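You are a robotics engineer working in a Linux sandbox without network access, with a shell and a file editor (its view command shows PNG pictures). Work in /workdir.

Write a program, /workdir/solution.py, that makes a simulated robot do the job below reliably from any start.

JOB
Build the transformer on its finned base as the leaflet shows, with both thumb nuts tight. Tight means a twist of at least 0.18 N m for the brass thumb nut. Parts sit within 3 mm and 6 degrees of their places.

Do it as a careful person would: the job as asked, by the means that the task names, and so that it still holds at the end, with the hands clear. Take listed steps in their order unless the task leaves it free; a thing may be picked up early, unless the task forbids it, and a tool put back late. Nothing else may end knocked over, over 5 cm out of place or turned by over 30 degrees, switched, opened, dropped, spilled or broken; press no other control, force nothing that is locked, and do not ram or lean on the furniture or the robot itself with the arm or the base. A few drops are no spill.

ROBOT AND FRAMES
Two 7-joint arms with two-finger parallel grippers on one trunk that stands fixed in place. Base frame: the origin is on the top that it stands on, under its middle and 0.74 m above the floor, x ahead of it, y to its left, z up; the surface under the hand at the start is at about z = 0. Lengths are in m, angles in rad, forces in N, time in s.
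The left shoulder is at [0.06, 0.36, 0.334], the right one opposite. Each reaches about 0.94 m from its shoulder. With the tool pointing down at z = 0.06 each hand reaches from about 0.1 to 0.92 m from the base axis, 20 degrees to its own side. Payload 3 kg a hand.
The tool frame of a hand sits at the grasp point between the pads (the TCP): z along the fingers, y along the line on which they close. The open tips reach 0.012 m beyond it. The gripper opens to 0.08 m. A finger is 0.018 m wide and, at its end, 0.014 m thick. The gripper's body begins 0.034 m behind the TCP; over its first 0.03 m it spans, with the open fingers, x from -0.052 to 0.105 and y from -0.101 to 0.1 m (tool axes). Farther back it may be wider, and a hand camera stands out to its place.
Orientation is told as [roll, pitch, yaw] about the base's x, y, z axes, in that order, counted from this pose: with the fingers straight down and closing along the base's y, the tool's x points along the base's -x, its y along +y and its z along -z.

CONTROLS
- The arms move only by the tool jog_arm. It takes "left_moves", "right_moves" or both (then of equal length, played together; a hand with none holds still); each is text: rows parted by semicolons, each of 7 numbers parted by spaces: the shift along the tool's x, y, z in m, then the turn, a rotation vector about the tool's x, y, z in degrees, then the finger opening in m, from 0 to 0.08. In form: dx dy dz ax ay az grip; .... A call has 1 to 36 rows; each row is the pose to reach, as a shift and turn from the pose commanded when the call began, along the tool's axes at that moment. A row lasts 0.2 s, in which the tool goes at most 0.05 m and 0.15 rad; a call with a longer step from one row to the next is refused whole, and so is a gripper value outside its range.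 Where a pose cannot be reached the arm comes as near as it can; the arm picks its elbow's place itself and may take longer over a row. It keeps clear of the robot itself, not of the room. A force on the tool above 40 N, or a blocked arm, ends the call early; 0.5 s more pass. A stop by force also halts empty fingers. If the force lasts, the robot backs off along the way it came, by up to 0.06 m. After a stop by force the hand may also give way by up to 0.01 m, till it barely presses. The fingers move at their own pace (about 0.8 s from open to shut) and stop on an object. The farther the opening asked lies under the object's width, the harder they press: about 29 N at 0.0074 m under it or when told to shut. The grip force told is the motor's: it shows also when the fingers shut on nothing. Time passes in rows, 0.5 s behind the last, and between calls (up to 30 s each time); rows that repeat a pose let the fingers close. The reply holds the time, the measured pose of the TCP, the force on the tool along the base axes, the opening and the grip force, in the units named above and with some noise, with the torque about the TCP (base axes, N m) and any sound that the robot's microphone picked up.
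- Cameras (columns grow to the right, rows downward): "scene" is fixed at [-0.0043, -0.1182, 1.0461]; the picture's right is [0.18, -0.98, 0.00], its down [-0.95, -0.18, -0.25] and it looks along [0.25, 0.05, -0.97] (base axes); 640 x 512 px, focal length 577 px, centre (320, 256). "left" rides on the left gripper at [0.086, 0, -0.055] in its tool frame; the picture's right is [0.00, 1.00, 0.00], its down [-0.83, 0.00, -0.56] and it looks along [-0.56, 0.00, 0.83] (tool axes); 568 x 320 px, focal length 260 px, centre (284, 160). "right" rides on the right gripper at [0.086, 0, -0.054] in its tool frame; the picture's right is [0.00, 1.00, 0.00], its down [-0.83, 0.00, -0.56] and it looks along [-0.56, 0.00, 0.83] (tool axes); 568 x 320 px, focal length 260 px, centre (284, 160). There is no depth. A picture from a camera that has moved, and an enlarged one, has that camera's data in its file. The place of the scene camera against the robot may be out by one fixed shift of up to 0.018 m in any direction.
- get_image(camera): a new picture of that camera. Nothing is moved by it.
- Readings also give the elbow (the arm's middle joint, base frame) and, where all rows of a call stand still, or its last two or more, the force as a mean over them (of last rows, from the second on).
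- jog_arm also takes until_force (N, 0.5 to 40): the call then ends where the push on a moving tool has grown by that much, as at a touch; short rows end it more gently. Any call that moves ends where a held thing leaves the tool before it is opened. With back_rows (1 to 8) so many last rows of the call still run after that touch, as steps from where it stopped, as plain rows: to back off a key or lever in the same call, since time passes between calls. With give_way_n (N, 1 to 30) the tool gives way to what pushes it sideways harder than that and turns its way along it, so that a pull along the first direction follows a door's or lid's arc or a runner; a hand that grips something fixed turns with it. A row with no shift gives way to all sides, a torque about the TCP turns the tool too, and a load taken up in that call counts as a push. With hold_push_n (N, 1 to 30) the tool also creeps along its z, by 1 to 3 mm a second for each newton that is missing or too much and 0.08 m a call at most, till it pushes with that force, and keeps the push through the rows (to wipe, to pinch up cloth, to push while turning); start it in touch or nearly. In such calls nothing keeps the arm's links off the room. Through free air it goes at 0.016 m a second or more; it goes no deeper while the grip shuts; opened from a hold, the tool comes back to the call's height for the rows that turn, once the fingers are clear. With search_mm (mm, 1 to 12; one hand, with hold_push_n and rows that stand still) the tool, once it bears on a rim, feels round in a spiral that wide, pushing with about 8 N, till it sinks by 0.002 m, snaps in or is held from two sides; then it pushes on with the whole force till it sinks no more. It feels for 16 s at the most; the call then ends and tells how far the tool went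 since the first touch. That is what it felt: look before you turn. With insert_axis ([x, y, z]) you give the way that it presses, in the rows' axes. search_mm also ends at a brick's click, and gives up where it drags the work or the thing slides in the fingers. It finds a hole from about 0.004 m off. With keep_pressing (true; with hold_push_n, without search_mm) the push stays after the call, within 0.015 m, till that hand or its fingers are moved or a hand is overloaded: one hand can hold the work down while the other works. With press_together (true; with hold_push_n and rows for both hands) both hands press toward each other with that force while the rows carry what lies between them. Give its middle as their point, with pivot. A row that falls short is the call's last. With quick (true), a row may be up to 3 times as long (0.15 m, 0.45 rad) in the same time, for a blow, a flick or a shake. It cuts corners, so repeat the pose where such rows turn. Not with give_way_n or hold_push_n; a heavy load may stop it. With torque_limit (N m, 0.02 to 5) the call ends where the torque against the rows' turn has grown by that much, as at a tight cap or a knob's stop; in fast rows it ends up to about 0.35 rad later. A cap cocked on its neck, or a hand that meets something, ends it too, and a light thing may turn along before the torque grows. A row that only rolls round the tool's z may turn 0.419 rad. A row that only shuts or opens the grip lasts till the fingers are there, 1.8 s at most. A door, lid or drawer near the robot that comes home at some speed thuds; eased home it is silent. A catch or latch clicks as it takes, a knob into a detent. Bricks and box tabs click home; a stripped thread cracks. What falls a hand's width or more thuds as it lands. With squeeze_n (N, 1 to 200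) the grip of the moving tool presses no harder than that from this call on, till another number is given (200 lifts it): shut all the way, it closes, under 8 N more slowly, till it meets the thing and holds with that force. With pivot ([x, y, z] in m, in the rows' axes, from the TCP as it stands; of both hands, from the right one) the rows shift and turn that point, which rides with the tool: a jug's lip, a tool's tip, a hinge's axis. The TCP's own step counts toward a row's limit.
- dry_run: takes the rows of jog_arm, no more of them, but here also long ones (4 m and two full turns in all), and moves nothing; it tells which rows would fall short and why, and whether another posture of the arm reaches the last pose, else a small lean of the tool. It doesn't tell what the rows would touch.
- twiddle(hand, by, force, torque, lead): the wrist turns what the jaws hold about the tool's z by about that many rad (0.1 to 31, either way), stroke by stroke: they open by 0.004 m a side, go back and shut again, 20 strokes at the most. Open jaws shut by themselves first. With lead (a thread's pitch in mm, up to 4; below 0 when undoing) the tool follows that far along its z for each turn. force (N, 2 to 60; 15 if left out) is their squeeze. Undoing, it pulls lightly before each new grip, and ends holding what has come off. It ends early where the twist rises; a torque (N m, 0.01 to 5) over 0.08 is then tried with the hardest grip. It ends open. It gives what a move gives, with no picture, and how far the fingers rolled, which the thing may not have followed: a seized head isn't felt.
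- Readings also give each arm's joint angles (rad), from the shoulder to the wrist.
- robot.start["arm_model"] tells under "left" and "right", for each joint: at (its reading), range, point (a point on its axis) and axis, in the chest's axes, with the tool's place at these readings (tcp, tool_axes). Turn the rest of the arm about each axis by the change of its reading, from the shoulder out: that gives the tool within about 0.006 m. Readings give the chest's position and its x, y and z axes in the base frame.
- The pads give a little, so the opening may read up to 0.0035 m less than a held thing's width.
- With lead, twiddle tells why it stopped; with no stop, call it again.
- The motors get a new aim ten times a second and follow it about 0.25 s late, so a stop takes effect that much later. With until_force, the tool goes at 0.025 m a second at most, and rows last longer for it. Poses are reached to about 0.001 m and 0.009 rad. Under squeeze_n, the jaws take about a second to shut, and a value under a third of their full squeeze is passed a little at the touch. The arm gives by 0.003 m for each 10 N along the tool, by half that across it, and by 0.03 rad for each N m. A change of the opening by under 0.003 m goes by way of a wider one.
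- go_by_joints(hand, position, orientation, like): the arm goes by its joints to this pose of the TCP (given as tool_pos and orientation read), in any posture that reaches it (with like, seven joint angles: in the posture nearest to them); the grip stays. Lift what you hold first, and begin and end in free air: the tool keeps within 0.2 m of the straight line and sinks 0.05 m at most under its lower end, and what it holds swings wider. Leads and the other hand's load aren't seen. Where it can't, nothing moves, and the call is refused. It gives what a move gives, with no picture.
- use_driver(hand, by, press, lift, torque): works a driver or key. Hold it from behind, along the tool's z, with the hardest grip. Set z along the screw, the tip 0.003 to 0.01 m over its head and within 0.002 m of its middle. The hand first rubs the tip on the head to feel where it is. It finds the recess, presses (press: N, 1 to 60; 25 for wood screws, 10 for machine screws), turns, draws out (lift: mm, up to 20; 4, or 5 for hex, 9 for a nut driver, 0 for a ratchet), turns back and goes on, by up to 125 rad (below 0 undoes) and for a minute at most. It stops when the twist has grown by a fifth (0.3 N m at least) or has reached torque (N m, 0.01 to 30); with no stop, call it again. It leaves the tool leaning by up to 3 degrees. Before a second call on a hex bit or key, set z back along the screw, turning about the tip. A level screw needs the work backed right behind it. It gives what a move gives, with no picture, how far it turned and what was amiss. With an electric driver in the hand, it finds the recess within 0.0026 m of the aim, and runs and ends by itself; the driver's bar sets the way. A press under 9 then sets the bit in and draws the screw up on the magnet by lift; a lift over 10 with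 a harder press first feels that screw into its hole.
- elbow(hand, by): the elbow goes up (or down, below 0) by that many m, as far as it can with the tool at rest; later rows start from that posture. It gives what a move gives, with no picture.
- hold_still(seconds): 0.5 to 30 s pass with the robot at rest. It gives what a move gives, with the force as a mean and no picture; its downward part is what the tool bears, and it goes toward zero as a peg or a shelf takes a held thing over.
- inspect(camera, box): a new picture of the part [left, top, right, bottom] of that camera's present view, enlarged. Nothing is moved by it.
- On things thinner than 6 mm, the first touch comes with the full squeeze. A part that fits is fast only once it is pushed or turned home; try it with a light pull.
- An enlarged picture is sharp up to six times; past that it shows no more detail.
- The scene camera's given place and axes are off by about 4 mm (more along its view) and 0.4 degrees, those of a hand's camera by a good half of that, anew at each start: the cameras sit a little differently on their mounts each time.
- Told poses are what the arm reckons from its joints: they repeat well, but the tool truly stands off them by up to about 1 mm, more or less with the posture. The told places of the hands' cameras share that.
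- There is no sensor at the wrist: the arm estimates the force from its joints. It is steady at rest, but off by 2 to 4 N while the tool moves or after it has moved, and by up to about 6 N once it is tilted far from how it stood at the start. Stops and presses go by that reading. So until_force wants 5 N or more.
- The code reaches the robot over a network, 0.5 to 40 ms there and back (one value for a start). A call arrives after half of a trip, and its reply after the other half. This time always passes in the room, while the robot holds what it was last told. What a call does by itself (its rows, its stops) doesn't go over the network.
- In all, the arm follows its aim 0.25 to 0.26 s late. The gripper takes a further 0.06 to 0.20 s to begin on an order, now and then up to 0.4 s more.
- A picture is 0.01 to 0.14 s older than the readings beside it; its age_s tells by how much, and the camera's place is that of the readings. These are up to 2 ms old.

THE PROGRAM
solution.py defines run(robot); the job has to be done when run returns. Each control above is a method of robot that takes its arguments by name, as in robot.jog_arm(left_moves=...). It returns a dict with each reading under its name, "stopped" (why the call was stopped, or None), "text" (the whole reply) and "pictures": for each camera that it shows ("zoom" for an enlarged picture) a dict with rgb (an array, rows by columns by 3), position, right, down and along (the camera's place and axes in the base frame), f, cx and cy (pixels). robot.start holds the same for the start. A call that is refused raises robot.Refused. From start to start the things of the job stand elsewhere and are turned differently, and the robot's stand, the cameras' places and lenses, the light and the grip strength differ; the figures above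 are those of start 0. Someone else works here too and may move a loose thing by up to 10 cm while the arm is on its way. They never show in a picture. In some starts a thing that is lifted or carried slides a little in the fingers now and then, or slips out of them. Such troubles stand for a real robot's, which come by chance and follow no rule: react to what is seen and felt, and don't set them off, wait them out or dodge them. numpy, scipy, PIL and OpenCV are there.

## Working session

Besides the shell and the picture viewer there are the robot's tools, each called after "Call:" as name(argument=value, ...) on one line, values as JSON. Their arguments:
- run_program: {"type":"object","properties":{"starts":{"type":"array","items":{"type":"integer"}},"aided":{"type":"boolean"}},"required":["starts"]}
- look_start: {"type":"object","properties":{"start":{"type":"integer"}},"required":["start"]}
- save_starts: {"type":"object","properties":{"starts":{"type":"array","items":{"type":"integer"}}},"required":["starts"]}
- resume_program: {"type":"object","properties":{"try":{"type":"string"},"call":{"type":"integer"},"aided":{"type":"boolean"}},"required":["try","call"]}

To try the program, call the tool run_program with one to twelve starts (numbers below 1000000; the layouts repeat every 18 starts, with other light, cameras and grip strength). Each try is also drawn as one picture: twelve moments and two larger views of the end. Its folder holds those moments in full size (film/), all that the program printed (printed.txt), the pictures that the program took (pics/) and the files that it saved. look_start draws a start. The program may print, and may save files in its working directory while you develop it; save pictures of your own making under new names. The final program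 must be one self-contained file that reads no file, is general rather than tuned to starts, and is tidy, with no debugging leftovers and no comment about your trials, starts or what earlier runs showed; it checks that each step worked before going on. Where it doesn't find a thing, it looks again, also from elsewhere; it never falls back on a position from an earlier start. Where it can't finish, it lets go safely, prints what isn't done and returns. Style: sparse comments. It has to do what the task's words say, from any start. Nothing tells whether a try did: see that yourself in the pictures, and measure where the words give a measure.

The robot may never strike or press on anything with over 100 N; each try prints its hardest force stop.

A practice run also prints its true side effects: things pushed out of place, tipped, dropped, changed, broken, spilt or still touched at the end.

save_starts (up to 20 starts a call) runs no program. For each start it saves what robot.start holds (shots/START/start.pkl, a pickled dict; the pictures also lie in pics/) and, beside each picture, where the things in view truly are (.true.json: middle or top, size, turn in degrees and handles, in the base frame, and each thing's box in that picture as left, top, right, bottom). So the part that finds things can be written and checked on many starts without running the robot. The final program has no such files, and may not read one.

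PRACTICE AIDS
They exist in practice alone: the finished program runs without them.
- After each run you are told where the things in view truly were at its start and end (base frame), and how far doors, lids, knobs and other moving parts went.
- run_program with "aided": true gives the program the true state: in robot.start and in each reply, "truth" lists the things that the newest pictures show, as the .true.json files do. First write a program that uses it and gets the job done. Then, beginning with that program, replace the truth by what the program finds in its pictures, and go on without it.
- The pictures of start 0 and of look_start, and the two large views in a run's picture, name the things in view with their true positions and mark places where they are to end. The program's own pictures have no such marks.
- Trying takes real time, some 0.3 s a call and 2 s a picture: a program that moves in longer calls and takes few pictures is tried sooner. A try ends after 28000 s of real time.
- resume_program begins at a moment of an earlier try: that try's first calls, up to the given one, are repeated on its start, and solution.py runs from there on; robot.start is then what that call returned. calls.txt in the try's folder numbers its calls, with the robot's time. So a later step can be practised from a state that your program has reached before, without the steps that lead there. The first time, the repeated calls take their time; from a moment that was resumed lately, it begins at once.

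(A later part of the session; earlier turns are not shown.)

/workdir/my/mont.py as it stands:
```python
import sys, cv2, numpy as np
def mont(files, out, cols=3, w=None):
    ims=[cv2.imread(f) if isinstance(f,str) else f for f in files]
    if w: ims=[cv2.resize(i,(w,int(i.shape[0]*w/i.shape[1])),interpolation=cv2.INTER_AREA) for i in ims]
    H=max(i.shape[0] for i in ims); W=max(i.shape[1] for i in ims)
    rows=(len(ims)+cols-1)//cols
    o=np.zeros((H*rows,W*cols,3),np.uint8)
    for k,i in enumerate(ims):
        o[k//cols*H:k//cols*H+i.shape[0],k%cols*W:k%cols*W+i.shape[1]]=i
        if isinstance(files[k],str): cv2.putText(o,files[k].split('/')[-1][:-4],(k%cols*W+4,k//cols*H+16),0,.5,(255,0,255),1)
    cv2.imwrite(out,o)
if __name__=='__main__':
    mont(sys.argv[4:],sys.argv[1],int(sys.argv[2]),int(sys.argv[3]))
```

```bash
cd /workdir && d=runs/044_start49; awk '/plan first nut/{f=1} f' $d/dev.txt | grep -E '>>|!!|NUT|LEFT|TWIST|WRUNG|FOUND|VERIFY|<< plan|STATE' | cut -c1-170
```

```text
[221 262s] >> plan first nut
[221 262s] << plan ('left', '[174.4 -98.6 0.0|0.0 -0.0 0.0]', 'tool', '[174.4 -98.6 15.0|0.0 -0.0 0.0]', 0.14, 3.51, 'least', 0.4, None, None) cpu 1.0
[221 262s] >> reach_for 
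[230 274s] >> pick 
[233 277s] !! pick the nut is not seen in the grip
[233 277s] >> recover first nut 
[237 280s] >> plan first nut
[237 280s] << plan ('left', '[380.6 -26.8 0.0|0.0 0.0 0.0]', 'tool', '[380.6 -26.8 15.0|0.0 0.0 30.0]', 0.14, 3.51, 'least', 0.4, None, None) cpu 0.8
[237 280s] >> reach_for 
[244 287s] >> pick 
[247 290s] >> insert left first nut
[258 303s] LEFT [6.9  6.9  6.83 6.83 6.71 6.71 6.64 6.64]
[262 308s] >> hand_at first nut
[262 308s] >> run_down left first nut 
[264 311s] NUT [0.0 0.1 5.6|-0.1 -0.8 120.0]
[270 322s] NUT [0.1 0.1 5.0|0.7 0.3 0.0]
[276 333s] NUT [0.0 0.2 4.2|0.6 0.3 0.0]
[282 344s] NUT [0.1 0.2 3.3|0.7 0.2 0.0]
[288 355s] NUT [0.0 0.2 2.6|0.6 0.3 0.0]
[294 366s] NUT [0.1 0.2 1.8|0.6 0.2 0.0]
[300 376s] NUT [0.0 0.1 1.1|0.6 0.5 0.0]
[305 385s] STATE state6 305
[305 385s] >> plan second nut
[305 385s] << plan ('left', '[175.8 -79.0 0.0|-0.0 0.0 0.0]', 'tool', '[175.8 -79.0 15.0|0.0 0.0 90.0]', 0.14, 3.51, 'least', 0.4, None, None) cpu 0.6
[305 385s] >> reach_for 
[308 388s] >> plan second nut
[308 388s] << plan ('left', '[176.1 -79.0 16.0|-180.0 -0.0 -0.0]', 'tool', '[176.1 -79.0 17.2|-0.0 -25.8 90.0]', 0.1, 0.48, 'least', 0.4, None, ('[272.2 -150.0 16.3|104.3
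[308 388s] >> reach_for 
[316 400s] >> pick 
[318 404s] !! pick the left arm was stopped: stopped in row 6 (left hand): the held thing left the tool; the commanded pose is now the measured one
[318 404s] >> recover second nut 
[322 406s] >> plan second nut
[322 406s] << plan ('left', '[199.9 -112.8 0.0|0.0 0.0 0.0]', 'tool', '[199.9 -112.8 15.0|0.0 0.0 0.0]', 0.14, 3.51, 'least', 0.4, None, None) cpu 0.6
[322 406s] >> reach_for 
[332 421s] >> pick 
[335 425s] >> insert left second nut
[352 442s] LEFT [-4.46 -4.46 -4.74 -4.74 -4.34 -4.34 -4.62 -4.63]
[356 447s] >> hand_at second nut
[356 447s] >> run_down left second nut 
[360 450s] !! run_down the base is not where it was
[360 450s] >> recover second nut 
[363 453s] >> hand_at second nut
[366 456s] NUT [0.0 -0.2 -3.9|-0.7 0.0 120.0]
[368 459s] >> run_down left second nut 
[370 460s] NUT [-0.0 -0.5 -4.3|0.1 -0.0 -0.0]
[370 460s] >> wring left second nut
[387 471s] NUT [0.0 -0.5 -4.3|0.2 -0.4 -0.0]
[399 480s] TWIST [-0.01 -0.05 -0.01 -0.13 -0.08 -0.05 -0.05 -0.1  -0.06] -0.06354314811574906 0.109576246769689
[409 487s] TWIST [-0.21 -0.1  -0.07 -0.1  -0.09 -0.09  0.02  0.09 -0.05] -0.05251679146240186 0.24544361882071783
[419 494s] TWIST [-0.04  0.05  0.21  0.36  0.44  0.37  0.3   0.38  0.42] 0.3125068955740323 7.1675272838829445
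[420 495s] WRUNG 0.3125068955740323
[421 496s] STATE state7 421
[421 496s] >> hand_at first nut
[425 501s] NUT [0.1 -0.1 0.9|0.1 0.3 0.0]
[427 505s] >> run_down left first nut 
[429 507s] NUT [0.0 0.1 0.5|0.3 0.6 0.0]
[435 517s] NUT [-0.0 0.3 -0.2|0.6 0.4 0.0]
[439 522s] >> wring left first nut
[456 534s] NUT [0.0 0.1 -0.7|0.5 0.0 0.0]
[468 543s] TWIST [-0.11  0.02 -0.03 -0.   -0.11 -0.03 -0.05  0.06  0.06] -0.011514428116473028 0.053932710712826876
[478 549s] TWIST [-0.01  0.01  0.06  0.09  0.09 -0.   -0.05 -0.04  0.09] 0.043483233062713345 0.4197168960162097
[488 556s] TWIST [ 0.03  0.02 -0.01 -0.06 -0.07 -0.07 -0.11 -0.06 -0.02] 0.043483233062713345 0.06641483988413681
[498 562s] TWIST [-0.03 -0.1  -0.04 -0.02 -0.09 -0.02  0.02  0.05 -0.1 ] 0.043483233062713345 0.08286918698485984
[508 569s] TWIST [ 0.03 -0.05 -0.03 -0.   -0.02  0.11 -0.    0.01 -0.09] 0.043483233062713345 0.06585634099401402
[518 575s] TWIST [-0.12  0.01 -0.02 -0.01  0.09  0.05 -0.02 -0.07 -0.08] 0.043483233062713345 0.15379013846668657
[528 582s] TWIST [-0.02  0.02  0.03 -0.09 -0.03  0.04 -0.06  0.02 -0.05] 0.043483233062713345 0.22359433601451617
[538 588s] TWIST [ 0.03  0.03 -0.01 -0.05 -0.03  0.18  0.08 -0.    0.05] 0.043483233062713345 0.12073487817641196
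[545 593s] WRUNG 0.043483233062713345
[545 593s] >> run_down left first nut 
[547 596s] NUT [0.0 0.2 -1.1|0.4 0.5 0.0]
[547 596s] >> wring left first nut
[564 607s] NUT [-0.1 0.2 -0.9|0.5 0.5 0.0]
[576 616s] TWIST [ 0.06  0.04  0.1   0.18  0.13 -0.01 -0.03 -0.01  0.15] 0.06626208200283222 0.13551645715581903
[586 623s] TWIST [ 0.09  0.05 -0.04  0.23  0.36  0.46  0.36  0.31  0.27] 0.24812907355085728 0.6323802319633246
[596 630s] TWIST [0.17 0.23 0.17 0.14 0.11 0.18 0.27 0.22 0.09] 0.2967708631141502 0.7196686000220625
[599 632s] WRUNG 0.2967708631141502
```

View /workdir/runs/044_start49/film.png

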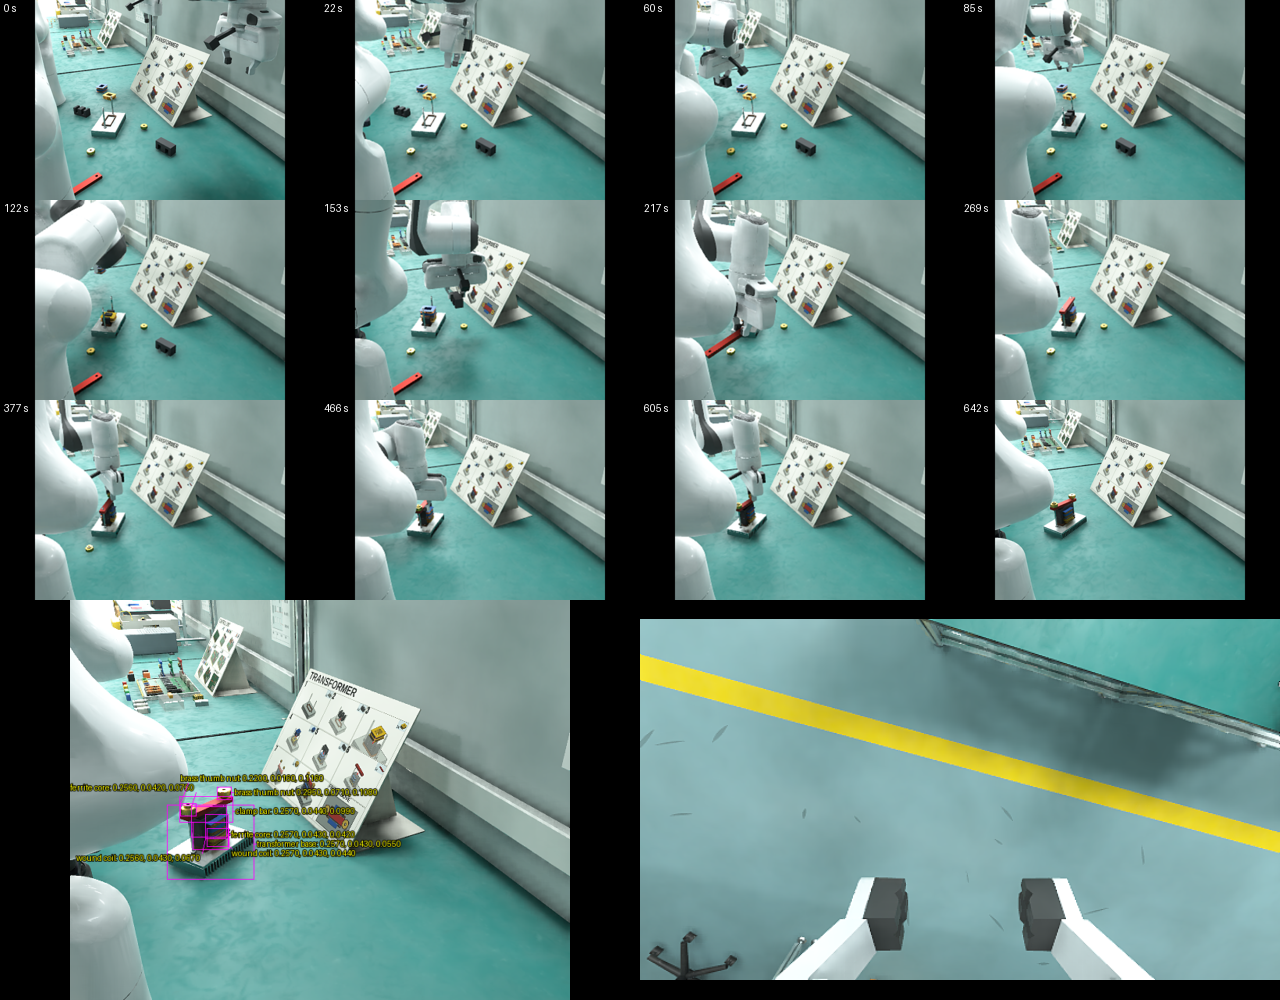

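```bash
cd /workdir && d=runs/044_start49; awk '/305 385s. >> plan second/{f=1} /WRUNG/{f=0} f' $d/dev.txt | cut -c1-230 | grep -v 'TEXT\|TWIST' | sed -n 14,90p
```

```text
[316 400s] left jog_arm feel_to<reach_for {'until_force': 8} p [176.  -79.2  17. ] err [-0.2 -0.2 -0.2|0.3 -0.2 0.1] w 49.7 ff 0.0 F [-0.3 -0.7 -1.3] q [ 0.4   0.9   0.93  2.12 -0.9   1.18 -2.75]  
[316 400s] >> pick 
[317 402s] left jog_arm set_grip<grab {'squeeze_n': 200} p [176.  -79.2  16.9] err [0.0 0.0 -0.1|0.0 0.0 0.0] w 24.6 ff 35.2 F [-0.8 -0.2 -1.5] q [ 0.4   0.9   0.93  2.12 -0.9   1.18 -2.75]  
[318 404s] left jog_arm pick<g  p [ 176.6 -120.3  107.6] err [0.7 0.3 0.3|0.0 0.0 -0.1] w 0.0 ff 27.9 F [-0.6 -1.1 -1.6] q [ 0.38  0.8   1.07  2.02 -0.75  1.34 -2.83] stopped in row 6 (left hand): the held thing left the tool; the
[318 404s] !! pick the left arm was stopped: stopped in row 6 (left hand): the held thing left the tool; the commanded pose is now the measured one
[318 404s] >> recover second nut 
[319 405s] left jog_arm set_grip<recover  p [ 176.6 -120.3  107.5] err [0.0 0.0 -0.1|0.0 0.0 0.0] w 40.0 ff 0.1 F [-0.8 -0.5 -1.5] q [ 0.38  0.8   1.07  2.02 -0.75  1.34 -2.83]  
[320 406s] left jog_arm recover<g  p [ 176.9 -143.   166.1] err [0.4 0.6 0.6|0.0 0.0 0.0] w 40.0 ff 0.0 F [-0.5 -0.5 -1.2] q [ 0.39  0.75  1.13  1.92 -0.67  1.46 -2.87]  
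[322 406s]   recognise#144 nut [ 198. -119.   16.] [199.9 -112.8 -3.4|-0.1 -0.0 0.0]
[322 406s] >> plan second nut
[322 406s] << plan ('left', '[199.9 -112.8 0.0|0.0 0.0 0.0]', 'tool', '[199.9 -112.8 15.0|0.0 0.0 0.0]', 0.14, 3.51, 'least', 0.4, None, None) cpu 0.6
[322 406s] >> reach_for 
[328 416s]   recognise#145 nut [ 200. -113.    8.] [199.6 -111.4 -4.8|-0.0 0.1 0.0]
[328 416s]   fit#146 refit nut share 0.60 n 91 d [-1.6 1.5 -0.8|0.0 -0.0 0.0] 
[328 416s]   fit#147 refit nut share 0.62 n 91 d [-1.1 0.1 -1.8|0.0 0.0 -0.2] 
[329 418s] left jog_arm move<reach_for  p [ 198.6 -110.8   49.5] err [0.0 0.5 -0.5|-0.0 -0.1 0.1] w 50.0 ff 0.0 F [ 0.6 -0.4 -0.7] q [ 0.81  0.45  0.41  2.39 -0.48  0.38  1.63]  
[330 418s]   fit#148 refit nut share 0.80 n 89 d [-0.2 0.5 -2.8|0.0 0.0 0.0] 
[331 420s] left jog_arm move<reach_for  p [ 198.4 -111.    32.9] err [0.0 -0.2 -0.1|0.2 0.3 -0.4] w 50.0 ff 0.0 F [-0.5 -0.2 -1.1] q [ 0.83  0.49  0.38  2.37 -0.51  0.36  1.64]  
[332 421s] left jog_arm feel_to<reach_for {'until_force': 8} p [ 198.  -111.3   15.4] err [-0.4 -0.5 0.4|-0.0 -0.1 0.1] w 50.0 ff 0.1 F [-0.2  0.5 -0.7] q [ 0.88  0.54  0.33  2.35 -0.56  0.32  1.69]  
[332 421s] >> pick 
[333 423s] left jog_arm set_grip<grab {'squeeze_n': 200} p [ 198.  -111.3   15.5] err [0.0 0.0 0.1|0.0 0.0 0.0] w 24.6 ff 34.8 F [-0.2  0.5 -0.2] q [ 0.88  0.54  0.33  2.35 -0.56  0.32  1.69]  
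[334 425s] left jog_arm pick<g  p [ 198.7 -110.   155.2] err [1.0 1.3 -0.3|0.0 0.0 0.0] w 24.6 ff 35.3 F [-0.7  0.3 -1.6] q [ 0.67  0.15  0.61  2.43 -0.16  0.59  1.4 ]  
[335 425s]   fit#149 check_load nut share 0.33 n 83 d [-0.3 0.1 -1.2|-0.7 3.0 -0.0] 
[335 425s]   fit#150 check_load nut share 0.67 n 83 d [1.6 0.2 -0.9|0.0 0.7 0.0] 
[335 425s]   fit#151 check_load nut share 0.47 n 81 d [1.3 -1.4 0.1|-5.0 1.3 -0.1] 
[335 425s]   fit#152 check_load nut share 0.61 n 83 d [-2.8 0.2 4.8|-0.1 -7.6 0.0] 
[335 425s]   fit#153 check_load nut share 0.49 n 81 d [3.1 0.0 -2.4|0.0 3.0 0.0] 
[335 425s]   fit#154 check_load nut share 0.40 n 81 d [-1.7 0.2 0.1|-1.3 1.4 -0.0] 
[335 425s]   fit#155 check_load nut share 0.60 n 81 d [1.5 0.4 -2.8|1.1 4.2 0.0] 
[335 425s] >> insert left second nut
[340 432s]   fit#156 refit base share 0.95 n 549 d [-0.0 -0.2 0.1|-0.0 -0.0 -0.1] 
[341 432s]   fit#157 check_load nut share 0.63 n 83 d [-0.1 0.0 0.1|0.0 -0.3 -0.0] 
[341 432s]   fit#158 check_load nut share 0.55 n 83 d [-2.1 -0.8 0.9|-1.3 5.9 -0.1] 
[341 432s]   fit#159 check_load nut share 0.57 n 81 d [5.4 0.1 -3.4|0.3 -1.7 -0.0] 
[341 432s]   fit#160 check_load nut share 0.67 n 83 d [-3.3 0.3 2.7|0.7 3.0 0.0] 
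[341 432s]   fit#161 check_load nut share 0.56 n 77 d [-0.8 0.8 0.5|-2.8 -3.4 0.1] 
[341 432s]   fit#162 check_load nut share 0.60 n 83 d [-0.0 0.2 0.9|0.4 -2.6 -0.0] 
[341 432s]   fit#163 check_load nut share 0.60 n 81 d [1.8 -0.2 0.4|-0.2 -0.6 0.0] 
[342 434s] left jog_arm move<line_up  p [245.2  -3.8 137.3] err [0.3 -0.1 0.0|-0.1 0.3 -0.0] w 24.6 ff 34.9 F [ 1.4  0.9 -0.4] q [-0.55  0.57  1.54  2.63 -1.05  0.77 -1.28]  
[343 434s]   fit#164 refit base share 0.94 n 564 d [0.2 -0.3 0.2|-0.0 -0.1 0.2] 
[343 434s]   fit#165 check_load nut share 0.60 n 81 d [0.0 0.6 -0.7|1.7 1.2 0.0] 
[343 434s]   fit#166 check_load nut share 0.55 n 83 d [-1.7 0.5 2.8|3.9 3.0 0.1] 
[343 434s]   fit#167 check_load nut share 0.71 n 83 d [2.2 -0.4 -1.8|-0.8 -2.5 0.0] 
[344 435s] left jog_arm move<line_up  p [247.1  -3.9 136.6] err [0.5 -0.1 -0.2|0.2 -0.2 0.1] w 24.6 ff 34.8 F [ 0.8 -0.7 -1. ] q [-0.56  0.65  1.52  2.62 -0.99  0.78 -1.36]  
[345 435s]   fit#168 refit base share 0.96 n 547 d [0.2 -0.1 0.2|0.0 -0.0 -0.1] 
[345 435s]   fit#169 check_load nut share 0.63 n 81 d [0.1 -0.2 0.2|-0.3 -0.8 0.0] 
[345 435s]   fit#170 check_load nut share 0.40 n 83 d [-1.3 -0.7 0.6|-0.7 5.2 -0.0] 
[345 435s]   fit#171 check_load nut share 0.63 n 81 d [2.2 -0.2 0.8|-0.3 -8.6 0.0] 
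[345 435s]   fit#172 check_load nut share 0.67 n 81 d [-1.0 -0.1 0.9|-0.0 2.1 -0.0] 
[345 435s]   fit#173 check_load nut share 0.57 n 79 d [0.8 0.7 -0.7|0.4 -6.8 -0.0] 
[345 435s]   fit#174 check_load nut share 0.57 n 79 d [-1.5 -2.3 1.0|-3.9 -1.9 0.1] 
[345 435s]   fit#175 check_load nut share 0.57 n 83 d [0.6 -0.6 2.3|-2.2 -0.2 0.0] 
[346 436s] left jog_arm move<line_up  p [246.2  -3.4 133.3] err [-0.1 0.4 -0.0|-0.1 0.2 -0.5] w 24.6 ff 34.7 F [ 1.6  0.3 -1.2] q [-0.54  0.56  1.52  2.64 -1.07  0.74 -1.26]  
[347 436s]   fit#176 refit base share 0.96 n 554 d [-0.1 0.1 -0.1|0.1 -0.0 0.1] 
[347 436s]   fit#177 check_load nut share 0.66 n 83 d [-0.5 1.0 0.2|2.5 0.7 0.0] 
[347 436s]   fit#178 check_load nut share 0.57 n 81 d [-2.2 -0.5 3.2|0.3 2.5 0.0] 
[347 436s]   fit#179 check_load nut share 0.68 n 81 d [0.8 -0.1 -0.8|-0.4 -1.9 0.0] 
[347 436s]   fit#180 check_load nut share 0.56 n 81 d [1.3 -0.0 -3.6|-0.1 1.1 -0.0] 
[347 436s]   fit#181 check_load nut share 0.58 n 79 d [1.2 -0.6 0.5|1.0 -9.2 -0.1] 
[347 436s]   fit#182 check_load nut share 0.59 n 79 d [0.1 -1.8 1.0|-2.5 -3.4 0.1] 
[347 436s]   fit#183 check_load nut share 0.53 n 83 d [0.7 0.4 -1.0|2.4 4.5 0.1] 
[348 438s] left jog_arm move<line_up  p [245.9  -4.3 131.5] err [-0.6 -0.4 0.1|0.3 -0.1 0.3] w 24.6 ff 35.5 F [ 0.3 -0.4 -1.6] q [-0.54  0.64  1.49  2.62 -1.    0.76 -1.35]  
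[349 438s]   fit#184 refit base share 0.96 n 534 d [0.0 0.2 0.1|0.1 0.0 0.0] 
[349 438s]   fit#185 check_load nut share 0.67 n 81 d [0.3 0.0 0.1|0.2 -0.9 -0.0] 
[349 438s]   fit#186 check_load nut share 0.53 n 81 d [-2.9 0.7 1.8|2.9 6.2 0.2] 
[349 438s]   fit#187 check_load nut share 0.67 n 81 d [2.5 0.0 0.7|0.2 -8.9 -0.0] 
[349 438s]   fit#188 check_load nut share 0.70 n 83 d [-1.1 0.5 0.9|1.4 2.3 0.0] 
[349 438s]   fit#189 check_load nut share 0.59 n 79 d [1.1 1.0 -0.8|1.1 -7.1 -0.1] 
[349 438s]   fit#190 check_load nut share 0.64 n 81 d [0.6 -2.0 0.4|-4.5 -2.3 0.1] 
[349 438s]   fit#191 check_load nut share 0.57 n 83 d [0.4 0.2 3.0|1.7 -4.6 -0.1] 
[350 440s] left jog_arm insert<g {'until_force': 6} p [246.2  -4.1 121.4] err [0.1 -0.4 -0.3|-0.5 0.0 -0.2] w 24.6 ff 34.5 F [-0.7 -0.3  0.6] q [-0.47  0.56  1.45  2.63 -1.09  0.72 -1.25]  
[351 442s] left jog_arm insert<g {'hold_push_n': np.float64(11.5), 'give_way_n': 2} p [247.2  -3.8 116.5] err [1.0 0.3 -4.9|0.1 0.3 -0.3] w 24.6 ff 35.0 F [1.6 1.4 9. ] q [-0.45  0.56  1.42  2.62 -1.1   0.71 -1.25]  
[352 442s]   fit#192 refit base share 0.97 n 470 d [-0.0 -0.0 0.2|0.0 -0.0 -0.0] 
[352 442s]   fit#193 check_load nut share 0.74 n 81 d [0.3 -0.4 -1.2|-1.1 0.2 -0.0] 
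[352 442s] LEFT [-4.46 -4.46 -4.74 -4.74 -4.34 -4.34 -4.62 -4.63]
[353 444s] left jog_arm set_in<advance  p [244.4  -4.9 116.1] err [-1.8 -0.8 -5.3|2.9 7.0 -120.3] w 24.6 ff 34.5 F [-3.3 -4.8  7.5] q [-0.49  0.85  1.46  2.6  -1.3   0.95 -3.25]  
[354 445s] left jog_arm set_grip<let_go  p [244.2  -4.9 116.1] err [-0.2 0.0 0.0|0.1 0.1 0.0] w 38.6 ff 0.0 F [0.4 0.7 0.4] q [-0.49  0.85  1.46  2.6  -1.3   0.95 -3.25]  
```

```bash
cd /workdir; ls; wc -l src/*; cat mk.sh; cat ov.sh
```

```text
data
mk.sh
my
ov.sh
pics
runs
shots
solution.py
src
src_old1
src_old2
src_old3
src_old4
start0
  233 src/a_kin.py
  273 src/b_vis.py
  270 src/c_mot.py
  146 src/d_find.py
  194 src/e_cell.py
  315 src/f_plan.py
  419 src/g_job.py
 1850 total
#!/bin/bash
cd /workdir; cat src/[a-z]_*.py "$@" > solution.py; python3 -m py_compile solution.py && python3 -c "import solution"; rm -rf go.txt dev.txt fits.pkl __pycache__
#!/bin/bash
# ov.sh run cols idx...
d=$(ls -d /workdir/runs/$1*|tail -1); c=$2; shift; shift
python3 /workdir/my/mont.py /workdir/my/a.png $c 640 $(for i in "$@"; do printf "$d/ov_%03d.jpg " $i; done)
```

```bash
cd /workdir; cat src/g_job.py
```

```text
# ---------------------------------------------------------------- the job

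TIGHT = 0.18
LOOSE_GAP, OVERRUN = 0.0006, 0.0004
# The pads slide on the knurl before the base turns on the table: lightly squeezed, they only bring the nut home.
FULL_SQUEEZE, LIGHT_SQUEEZE, TIGHTENING_SQUEEZE = 200, 13, 29
DESCENT = THREAD / (2 * PI)


def between_pads(shape, in_hand, G):
    """Where a part comes to lie when the pads close on it: squared up and in the middle."""
    x, _, z = apply(in_hand, shape.middle)
    T = inv(G)
    return shift(*([x, 0, z] - apply(T, shape.middle))) @ T


def plateau(readings, count=8):
    return np.convolve(readings, np.ones(count) / count, 'valid').max() if len(readings) >= count else 0.0


class Builder:
    def __init__(self, robot):
        self.cell = Cell(robot)
        self.planner = Planner(self.cell)

    # ---- taking and laying down

    def reach_for(self, grasp):
        """Brings the open hand round the thing, unless that turns out to lie otherwise than planned."""
        cell, arm, thing, G = self.cell, grasp.arm, grasp.thing, grasp.G
        self.planner.tried.append((arm, thing.T @ G))
        arm.go(grasp.path())
        arm.grip = grasp.opening
        cell.observe(arm)
        if thing not in cell.things or not cell.identify(arm, thing):
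            return False
        if hand_gap(thing.T @ G, grasp.opening, cell.obstacles(thing)) < 0:
            return False
        arm.move(back(thing.T @ G, .035))
        cell.refit(arm, thing)
        arm.move(back(thing.T @ G, .018), .01)
        arm.feel_to(thing.T @ G)
        return True

    def pick(self, grasp):
        arm = grasp.arm
        self.grab(arm, grasp.thing, grasp.G)
        self.cell.things.remove(grasp.thing)
        arm.expect_free(arm.jog(shift(z=.006) @ back(arm.T, grasp.run_up - .006), .02))
        self.planner.tried.clear()
        self.check_load(arm)
        if grasp.place:
            self.lay_down(grasp.place)

    def drag(self, grasp):
        arm, thing = grasp.arm, grasp.thing
        if not arm.jog(shift(z=-.009) @ arm.T, .001, until_force=5)['stopped']:
            raise Trouble(f'the {thing.shape.name} is not under the fingers')
        before = shift(z=-.002) @ arm.T
        arm.jog(before, .001)
        arm.jog(shift(*grasp.slide) @ before, .005, until_force=18)
        thing.T = shift(*(arm.T - before)[:2, 3]) @ thing.T
        arm.jog(shift(z=.012) @ arm.T, .004)
        arm.grip = .06
        arm.jog(back(arm.T, .05), .02)
        self.cell.identify(arm, thing)

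    def grab(self, arm, thing, G):
        in_hand = inv(arm.T) @ thing.T
        arm.set_grip(0, squeeze_n=FULL_SQUEEZE)
        if not -.005 < arm.width - span(thing.shape, G) < .002:
            raise Trouble(f'the {thing.shape.name} is not in the grip')
        arm.load, arm.in_hand = thing, between_pads(thing.shape, in_hand, G)

    def check_load(self, arm, view=None):
        """Measures how the held part sits between the pads."""
        shape = arm.load.shape
        if view is None:
            view = self.cell.look(arm, apply(arm.T @ arm.in_hand, shape.corners + SIGNS * .006))
        best = (None, 0)
        for slide, swing in ((0, 0), (.004, 0), (0, .15), (0, -.15), (.008, 0), (.004, .3), (.004, -.3)):
            guess = view.holder @ shift(z=slide) @ spin(y=swing) @ arm.in_hand
            stiffness = play(.002, (.05, .05, .001)) if shape.round else play(.002, (.008, .09, .008), arm.in_hand)
            T, share, _ = fit([view], shape, guess, stiffness, [(B, half + .001) for B, half in self.cell.screens()])
            if share > best[1]:
                best = (T, share)
            if best[1] > .7:
                break
        if best[1] < .5 or arm.width < .004:
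            raise Trouble(f'the {shape.name} is not seen in the grip')
        arm.in_hand = inv(view.holder) @ best[0]

    def let_go(self, arm):
        arm.load = None
        arm.set_grip(arm.width + .014)

    def lay_down(self, place):
        cell, arm, thing = self.cell, place.arm, place.arm.load
        arm.go(place.path())
        try:
            self.check_load(arm)
        except Trouble:
            if arm.width < .004:
                raise
        T = shift(z=.012) @ place.thing.T @ inv(arm.in_hand)
        arm.move(shift(z=max(0, .008 - headroom(T, arm.width))) @ T)
        depth = min(apply(arm.T @ arm.in_hand, thing.shape.points)[:, 2].min() + .002, headroom(arm.T, arm.width + .014) - .002)
        arm.jog(shift(z=-depth) @ arm.T, .002, until_force=6)
        thing.T = place.rest
        self.let_go(arm)
        cell.things.append(thing)
        arm.jog(shift(z=.01) @ back(arm.T, place.run_up), .02)
        cell.identify(arm, thing)

    # ---- seating

    def sight(self, arm, seat):
        """How far the held part's corners are from their seat, by one picture that shows both."""
        cell, corners = self.cell, arm.load.shape.corners
        view = cell.look(arm, np.vstack([apply(cell.base.T, BASE.corners * [1, 1, 0] + PLATE_TOP * UP),
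                                         apply(arm.T @ arm.in_hand, corners)]))
        cell.refit(arm, cell.base, view)
        self.check_load(arm, view)
        return apply(view.holder @ arm.in_hand, corners) - apply(cell.base.T @ seat, corners)

    def line_up(self, arm, seat, height):
        for attempt in range(4):
            arm.move(shift(z=height + .0025 * (3 - attempt)) @ self.cell.base.T @ seat @ inv(arm.in_hand), .015)
            if np.abs(self.sight(arm, seat)[:, :2]).max() < .0009:
                break

    def insert(self, arm, step):
        """Pushes the held part into its seat, and tells where on the base it then is."""
        cell = self.cell
        seat = self.planner.best_seat(arm, step, arm.in_hand)[0]
        if seat is None:
            raise Trouble('the seat is out of reach with this grip')
        arm.go(self.planner.seat_path(step, seat, arm.in_hand))
        cell.observe(arm)
        if not cell.known(BASE):
            raise Trouble('the base has been moved')
        cell.refit(arm, cell.base, reach=.006)
        self.check_load(arm)
        for attempt in range(3):
            self.line_up(arm, seat, step.entry + .003)
            arm.jog(shift(z=step.entry - .006) @ cell.base.T @ seat @ inv(arm.in_hand), .002, until_force=6)
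            arm.press(np.clip(arm.squeeze / 3, 7, 12), 4 + int(step.entry / .003), give_way_n=2)
            left = self.sight(arm, seat)[:, 2]
            _p('LEFT', left * 1e3)
            if left.max() < (step.entry - .0007 if step.shape is NUT else min(.002 + .002 * attempt, step.entry - .003)):
                return shift(z=left.mean() * (step.shape is NUT)) @ seat
            arm.jog(shift(z=step.entry + .008 - left.min()) @ arm.T, .004)
        raise Trouble('it does not go in')

    def set_in(self, arm, step):
        part = Thing(step.shape, self.insert(arm, step))
        self.cell.built[step], arm.load = part, None
        if step.shape is NUT:
            self.stroke(arm, part, min(arm.roll_room()[1], 4))
            arm.move(self.centre_on(arm, step, .001), .01, .002)
        else:
            self.let_go(arm)
            arm.move(shift(z=.05) @ arm.T, .02, .008)

    def locate(self, arm, part, stiffness, rises=(0,)):
        """Where a part truly sits on the base, or None if it is not seen near its seat."""
        cell = self.cell
        view = cell.look(arm, cell.base.corners)
        cell.refit(arm, cell.base, view)
        fits = [fit([view], part.shape, cell.base.T @ shift(z=rise) @ part.T, stiffness, cell.screens(part)) for rise in rises]
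        T, share, _ = max(fits, key=lambda f: f[1])
        return inv(cell.base.T) @ T if share > .55 else None

    def find_on_base(self, arm, step):
        """Looks for a part in or over its seat from other sides; one that is not there counts as lost."""
        cell, part = self.cell, self.cell.built[step]
        for yaw in (0, -1.2, 1.2):
            if cell.face_base(arm, yaw, .35):
                T = self.locate(arm, part, play(.004, .2), np.linspace(0, step.entry, 4) + step.seat[2, 3] - part.T[2, 3])
                _p('FOUND', None if T is None else _show(inv(step.seat) @ T))
                if T is not None:
                    return T
        del cell.built[step]
        raise Trouble('it is not in its place')

    def retake(self, arm, step, T):
        """Lifts a part that sits badly off the base again."""
        cell = self.cell
        thing = Thing(step.shape, cell.base.T @ T)
        grasps = [S @ step.grasp for S in step.shape.symmetries if (T @ S)[2, :3] @ step.seat[2, :3] > .8]
        G = next((G for G in grasps if arm.posture([shift(z=step.high) @ thing.T @ G, thing.T @ G]) is not None), None)
        if G is None:
            raise Trouble('it sits badly and is out of reach')
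        arm.go([shift(z=step.high) @ thing.T @ G, thing.T @ G])
        arm.grip = span(step.shape, G) + .016
        arm.move(back(thing.T @ G, .025))
        arm.feel_to(thing.T @ G)
        self.grab(arm, thing, G)
        del cell.built[step]
        arm.expect_free(arm.jog(shift(z=step.high) @ arm.T, .005, give_way_n=2))

    def verify(self, step):
        arm, part = self.nearest_arm(), self.cell.built[step]
        T = self.locate(arm, part, play(.003, .05))
        self.withdraw(arm)
        _p('VERIFY', None if T is None else _show(inv(part.T) @ T))
        if T is None or not same_pose(step.shape, T, part.T, .0035, .06):
            T = self.find_on_base(arm, step)
        if not same_pose(step.shape, T, part.T, .0035, .06):
            self.retake(arm, step, T)
            raise Trouble('it did not sit in its place')

    def nearest_arm(self):
        return min(self.cell.arms, key=lambda arm: np.linalg.norm(arm.T[:3, 3] - self.cell.base.middle) + (not arm.calibrated))

    def withdraw(self, arm):
        if arm.T[2, 3] < STUD_TOP + .055:
            arm.move(shift(z=STUD_TOP + .06 - arm.T[2, 3]) @ arm.T, .02, .01)

    # ---- the nuts

    def gauge(self, arm, step):
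        """Measures how high a nut stands on its stud."""
        nut = self.cell.built[step]
        T = self.locate(arm, nut, play((.0003, .0003, .0015), (.01, .01, .001)), (0, -.0015))
        if T is None:
            raise Trouble('the nut is not seen on its stud')
        height = T[2, 3] - step.seat[2, 3]
        _p('NUT', _show(inv(step.seat) @ T))
        nut.T = shift(z=height) @ step.seat
        return height

    def centre_on(self, arm, step, above=0.0):
        point = apply(self.cell.base.T @ self.cell.built[step].T, step.grasp[:3, 3]) + above * UP
        return pose(turn(righting(-arm.T[:3, 2])) @ arm.T[:3, :3], point)

    def hand_at(self, step):
        """An arm with its open hand round a nut that is on its stud."""
        cell, arm, in_hand = self.cell, self.nearest_arm(), inv(step.grasp)
        if np.linalg.norm((self.centre_on(arm, step) - arm.T)[:3, 3]) < .006:
            return arm
        options = {arm: self.planner.best_seat(arm, step, in_hand) for arm in cell.arms if arm.calibrated}
        arm = max(options, key=lambda arm: options[arm][1] * (1 + arm.busy))
        if options[arm][0] is None:
            raise Trouble('the nut is out of reach')
        path = self.planner.seat_path(step, options[arm][0], in_hand)
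        arm.go(path)
        if self.locate(arm, cell.built[step], play(.001, .02), (0, -.002)) is None:
            T = self.find_on_base(arm, step)
            if not same_pose(NUT, shift(z=(step.seat - T)[2, 3]) @ T, step.seat, .003, .15):
                self.retake(arm, step, T)
                raise Trouble('the nut was not on its stud')
            cell.built[step].T = shift(z=(T - step.seat)[2, 3]) @ step.seat
            arm.go(path)
        arm.grip = NUT.size[0] + .02
        self.gauge(arm, step)
        arm.move(self.centre_on(arm, step, .02))
        arm.feel_to(self.centre_on(arm, step))
        return arm

    def stroke(self, arm, nut, angle):
        arm.roll(angle, angle * DESCENT)
        nut.T = shift(z=-angle * DESCENT) @ nut.T
        self.let_go(arm)

    def run_down(self, arm, step, gap):
        """Spins a nut down its stud till it stands so high above the bar; below zero, till the pads slide on it."""
        starts, turned, goal = [], 0.0, np.inf
        for _ in range(80):
            arm.roll(arm.roll_room()[0])
            height = self.gauge(arm, step)
            if goal - turned > 2 * PI:
                starts.append(height + turned * DESCENT)
                goal = (np.median(starts[-3:]) - gap) / DESCENT
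            if goal - turned < .3:
                return
            arm.move(self.centre_on(arm, step))
            angle = min(arm.roll_room()[1], goal - turned)
            if angle < .25 or starts[-1] - starts[0] > .004:
                break
            arm.set_grip(0, squeeze_n=LIGHT_SQUEEZE)
            self.stroke(arm, self.cell.built[step], angle)
            turned += angle
            if goal - turned < .3:
                return
        raise Trouble('the nut does not go down')

    def wring(self, arm, step):
        """Turns a nut that is home till the pads slide on it, and tells the twist that it took."""
        cell = self.cell
        behind, ahead = arm.roll_room()
        arm.roll(max(behind, min(0, ahead - 3.2)) + .3)
        idle = np.mean([arm.roll(-.02) for _ in range(15)])
        if self.gauge(arm, step) > .0025:
            return 0.0
        arm.move(self.centre_on(arm, step))
        arm.set_grip(0, squeeze_n=TIGHTENING_SQUEEZE)
        stud, heading, readings = shift(*step.seat[:3, 3]), cell.heading, []
        dragged = [stud @ spin(z=-a) @ inv(stud) for a in np.arange(0, .3, .04)]
        for _ in range(min(8, int(arm.roll_room()[1] / .27))):
            readings += [arm.roll(.03, .00001) - idle for _ in range(9)]
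            cell.refit(arm, cell.base, changes=dragged)
            _p('TWIST', np.array(readings[-9:]), plateau(readings), np.degrees(np.arccos(min(1, heading @ cell.heading))))
            if plateau(readings[:-9]) >= TIGHT or heading @ cell.heading < np.cos(.12):
                break
        for _ in range(3):
            if heading @ cell.heading > np.cos(.05):
                arm.roll(min(.4, arm.roll_room()[1]))
                cell.refit(arm, cell.base, changes=dragged)
        self.let_go(arm)
        return plateau(readings)

    def run_on(self, step):
        """Leaves a little play under the first nut, which would otherwise lever the bar up."""
        arm = self.hand_at(step)
        self.run_down(arm, step, LOOSE_GAP)
        self.withdraw(arm)

    def tighten(self, step):
        arm = self.hand_at(step)
        for _ in range(3):
            self.run_down(arm, step, -OVERRUN)
            twist = self.wring(arm, step)
            _p('WRUNG', twist)
            if twist >= TIGHT:
                return self.withdraw(arm)
        raise Trouble(f'the twist came to only {twist:.2f} N m')

    # ---- the order of things

    def advance(self, step):
        """Does what is next to bring a part to its seat."""
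        cell = self.cell
        arm = next((arm for arm in cell.arms if arm.load), None)
        if arm is not None and same_pose(step.shape, inv(step.grasp), arm.in_hand, .01, .3):
            return self.set_in(arm, step)
        if arm is not None:
            return self.lay_down(self.planner.spare_place(arm))
        cell.survey((step.shape,))
        if not cell.known(step.shape):
            raise Trouble('it was not found')
        grasp = self.planner.plan(step)
        if not grasp.arm.calibrated:
            cell.calibrate(grasp.arm)
        elif self.reach_for(grasp):
            (self.pick if grasp.slide is None else self.drag)(grasp)

    def recover(self, step, lay_aside):
        """Takes the hands up, and notes what has left them."""
        cell = self.cell
        for arm in cell.arms:
            if arm.load and arm.width < .004:
                arm.load = None
                if cell.known(BASE) and np.linalg.norm((arm.T - cell.base.T @ step.seat)[:2, 3]) < .03:
                    cell.built[step] = Thing(step.shape, step.seat)
            if arm.busy:
                if not arm.load:
                    arm.set_grip(max(arm.width + .012, .04))
                way = UP if arm.load or arm.T[2, 2] < -.97 else unit(.2 * UP - arm.T[:3, 2])
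                if arm.T[2, 3] < .16:
                    arm.jog(shift(*way * (.17 - arm.T[2, 3])) @ arm.T, .02)
                cell.observe(arm)
            if arm.load and lay_aside:
                self.lay_down(self.planner.spare_place(arm))

    def carry_out(self, step, finish):
        cell, troubles, unsettled = self.cell, 0, False
        for _ in range(40):
            try:
                if unsettled:
                    unsettled = False
                    self.recover(step, troubles % 3 == 0)
                if troubles >= 9:
                    break
                cell.survey((BASE,))
                if not cell.known(BASE):
                    raise Trouble('the base was not found')
                if step in cell.built:
                    return finish(step)
                self.advance(step)
            except (Trouble, cell.robot.Refused) as trouble:
                print(f'{step.name}: {trouble}')
                troubles, unsettled = troubles + 1, troubles < 11
        raise Trouble('it took too many tries')

    def start(self):
        arms = self.cell.arms
        arms[0].act('jog_arm', **{arm.side + '_moves': arm.rows(shift(z=.1) @ arm.T, .03) for arm in arms})
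        self.cell.survey()

    def tasks(self):
        *stack, first, second = STEPS
        return ([(f'seat the {step.name}', step, self.verify) for step in stack] + [('put on the first nut', first, self.run_on)]
                + [(f'tighten the {step.name}', step, self.tighten) for step in (second, first)])

    def stand_clear(self):
        for arm in self.cell.arms:
            try:
                if arm.load:
                    self.lay_down(self.planner.spare_place(arm))
                arm.park()
            except (Trouble, self.cell.robot.Refused) as trouble:
                print(f'while standing clear: {trouble}')


def run(robot):
    builder = Builder(robot)
    tasks = builder.tasks()
    try:
        builder.start()
        while tasks:
            builder.carry_out(*tasks[0][1:])
            tasks.pop(0)
        print('The transformer is built and both nuts are tight.')
    except (Trouble, robot.Refused) as trouble:
        print(f'Stopped because {trouble}. Not done: {", ".join(name for name, _, _ in tasks)}.')
    builder.stand_clear()
```

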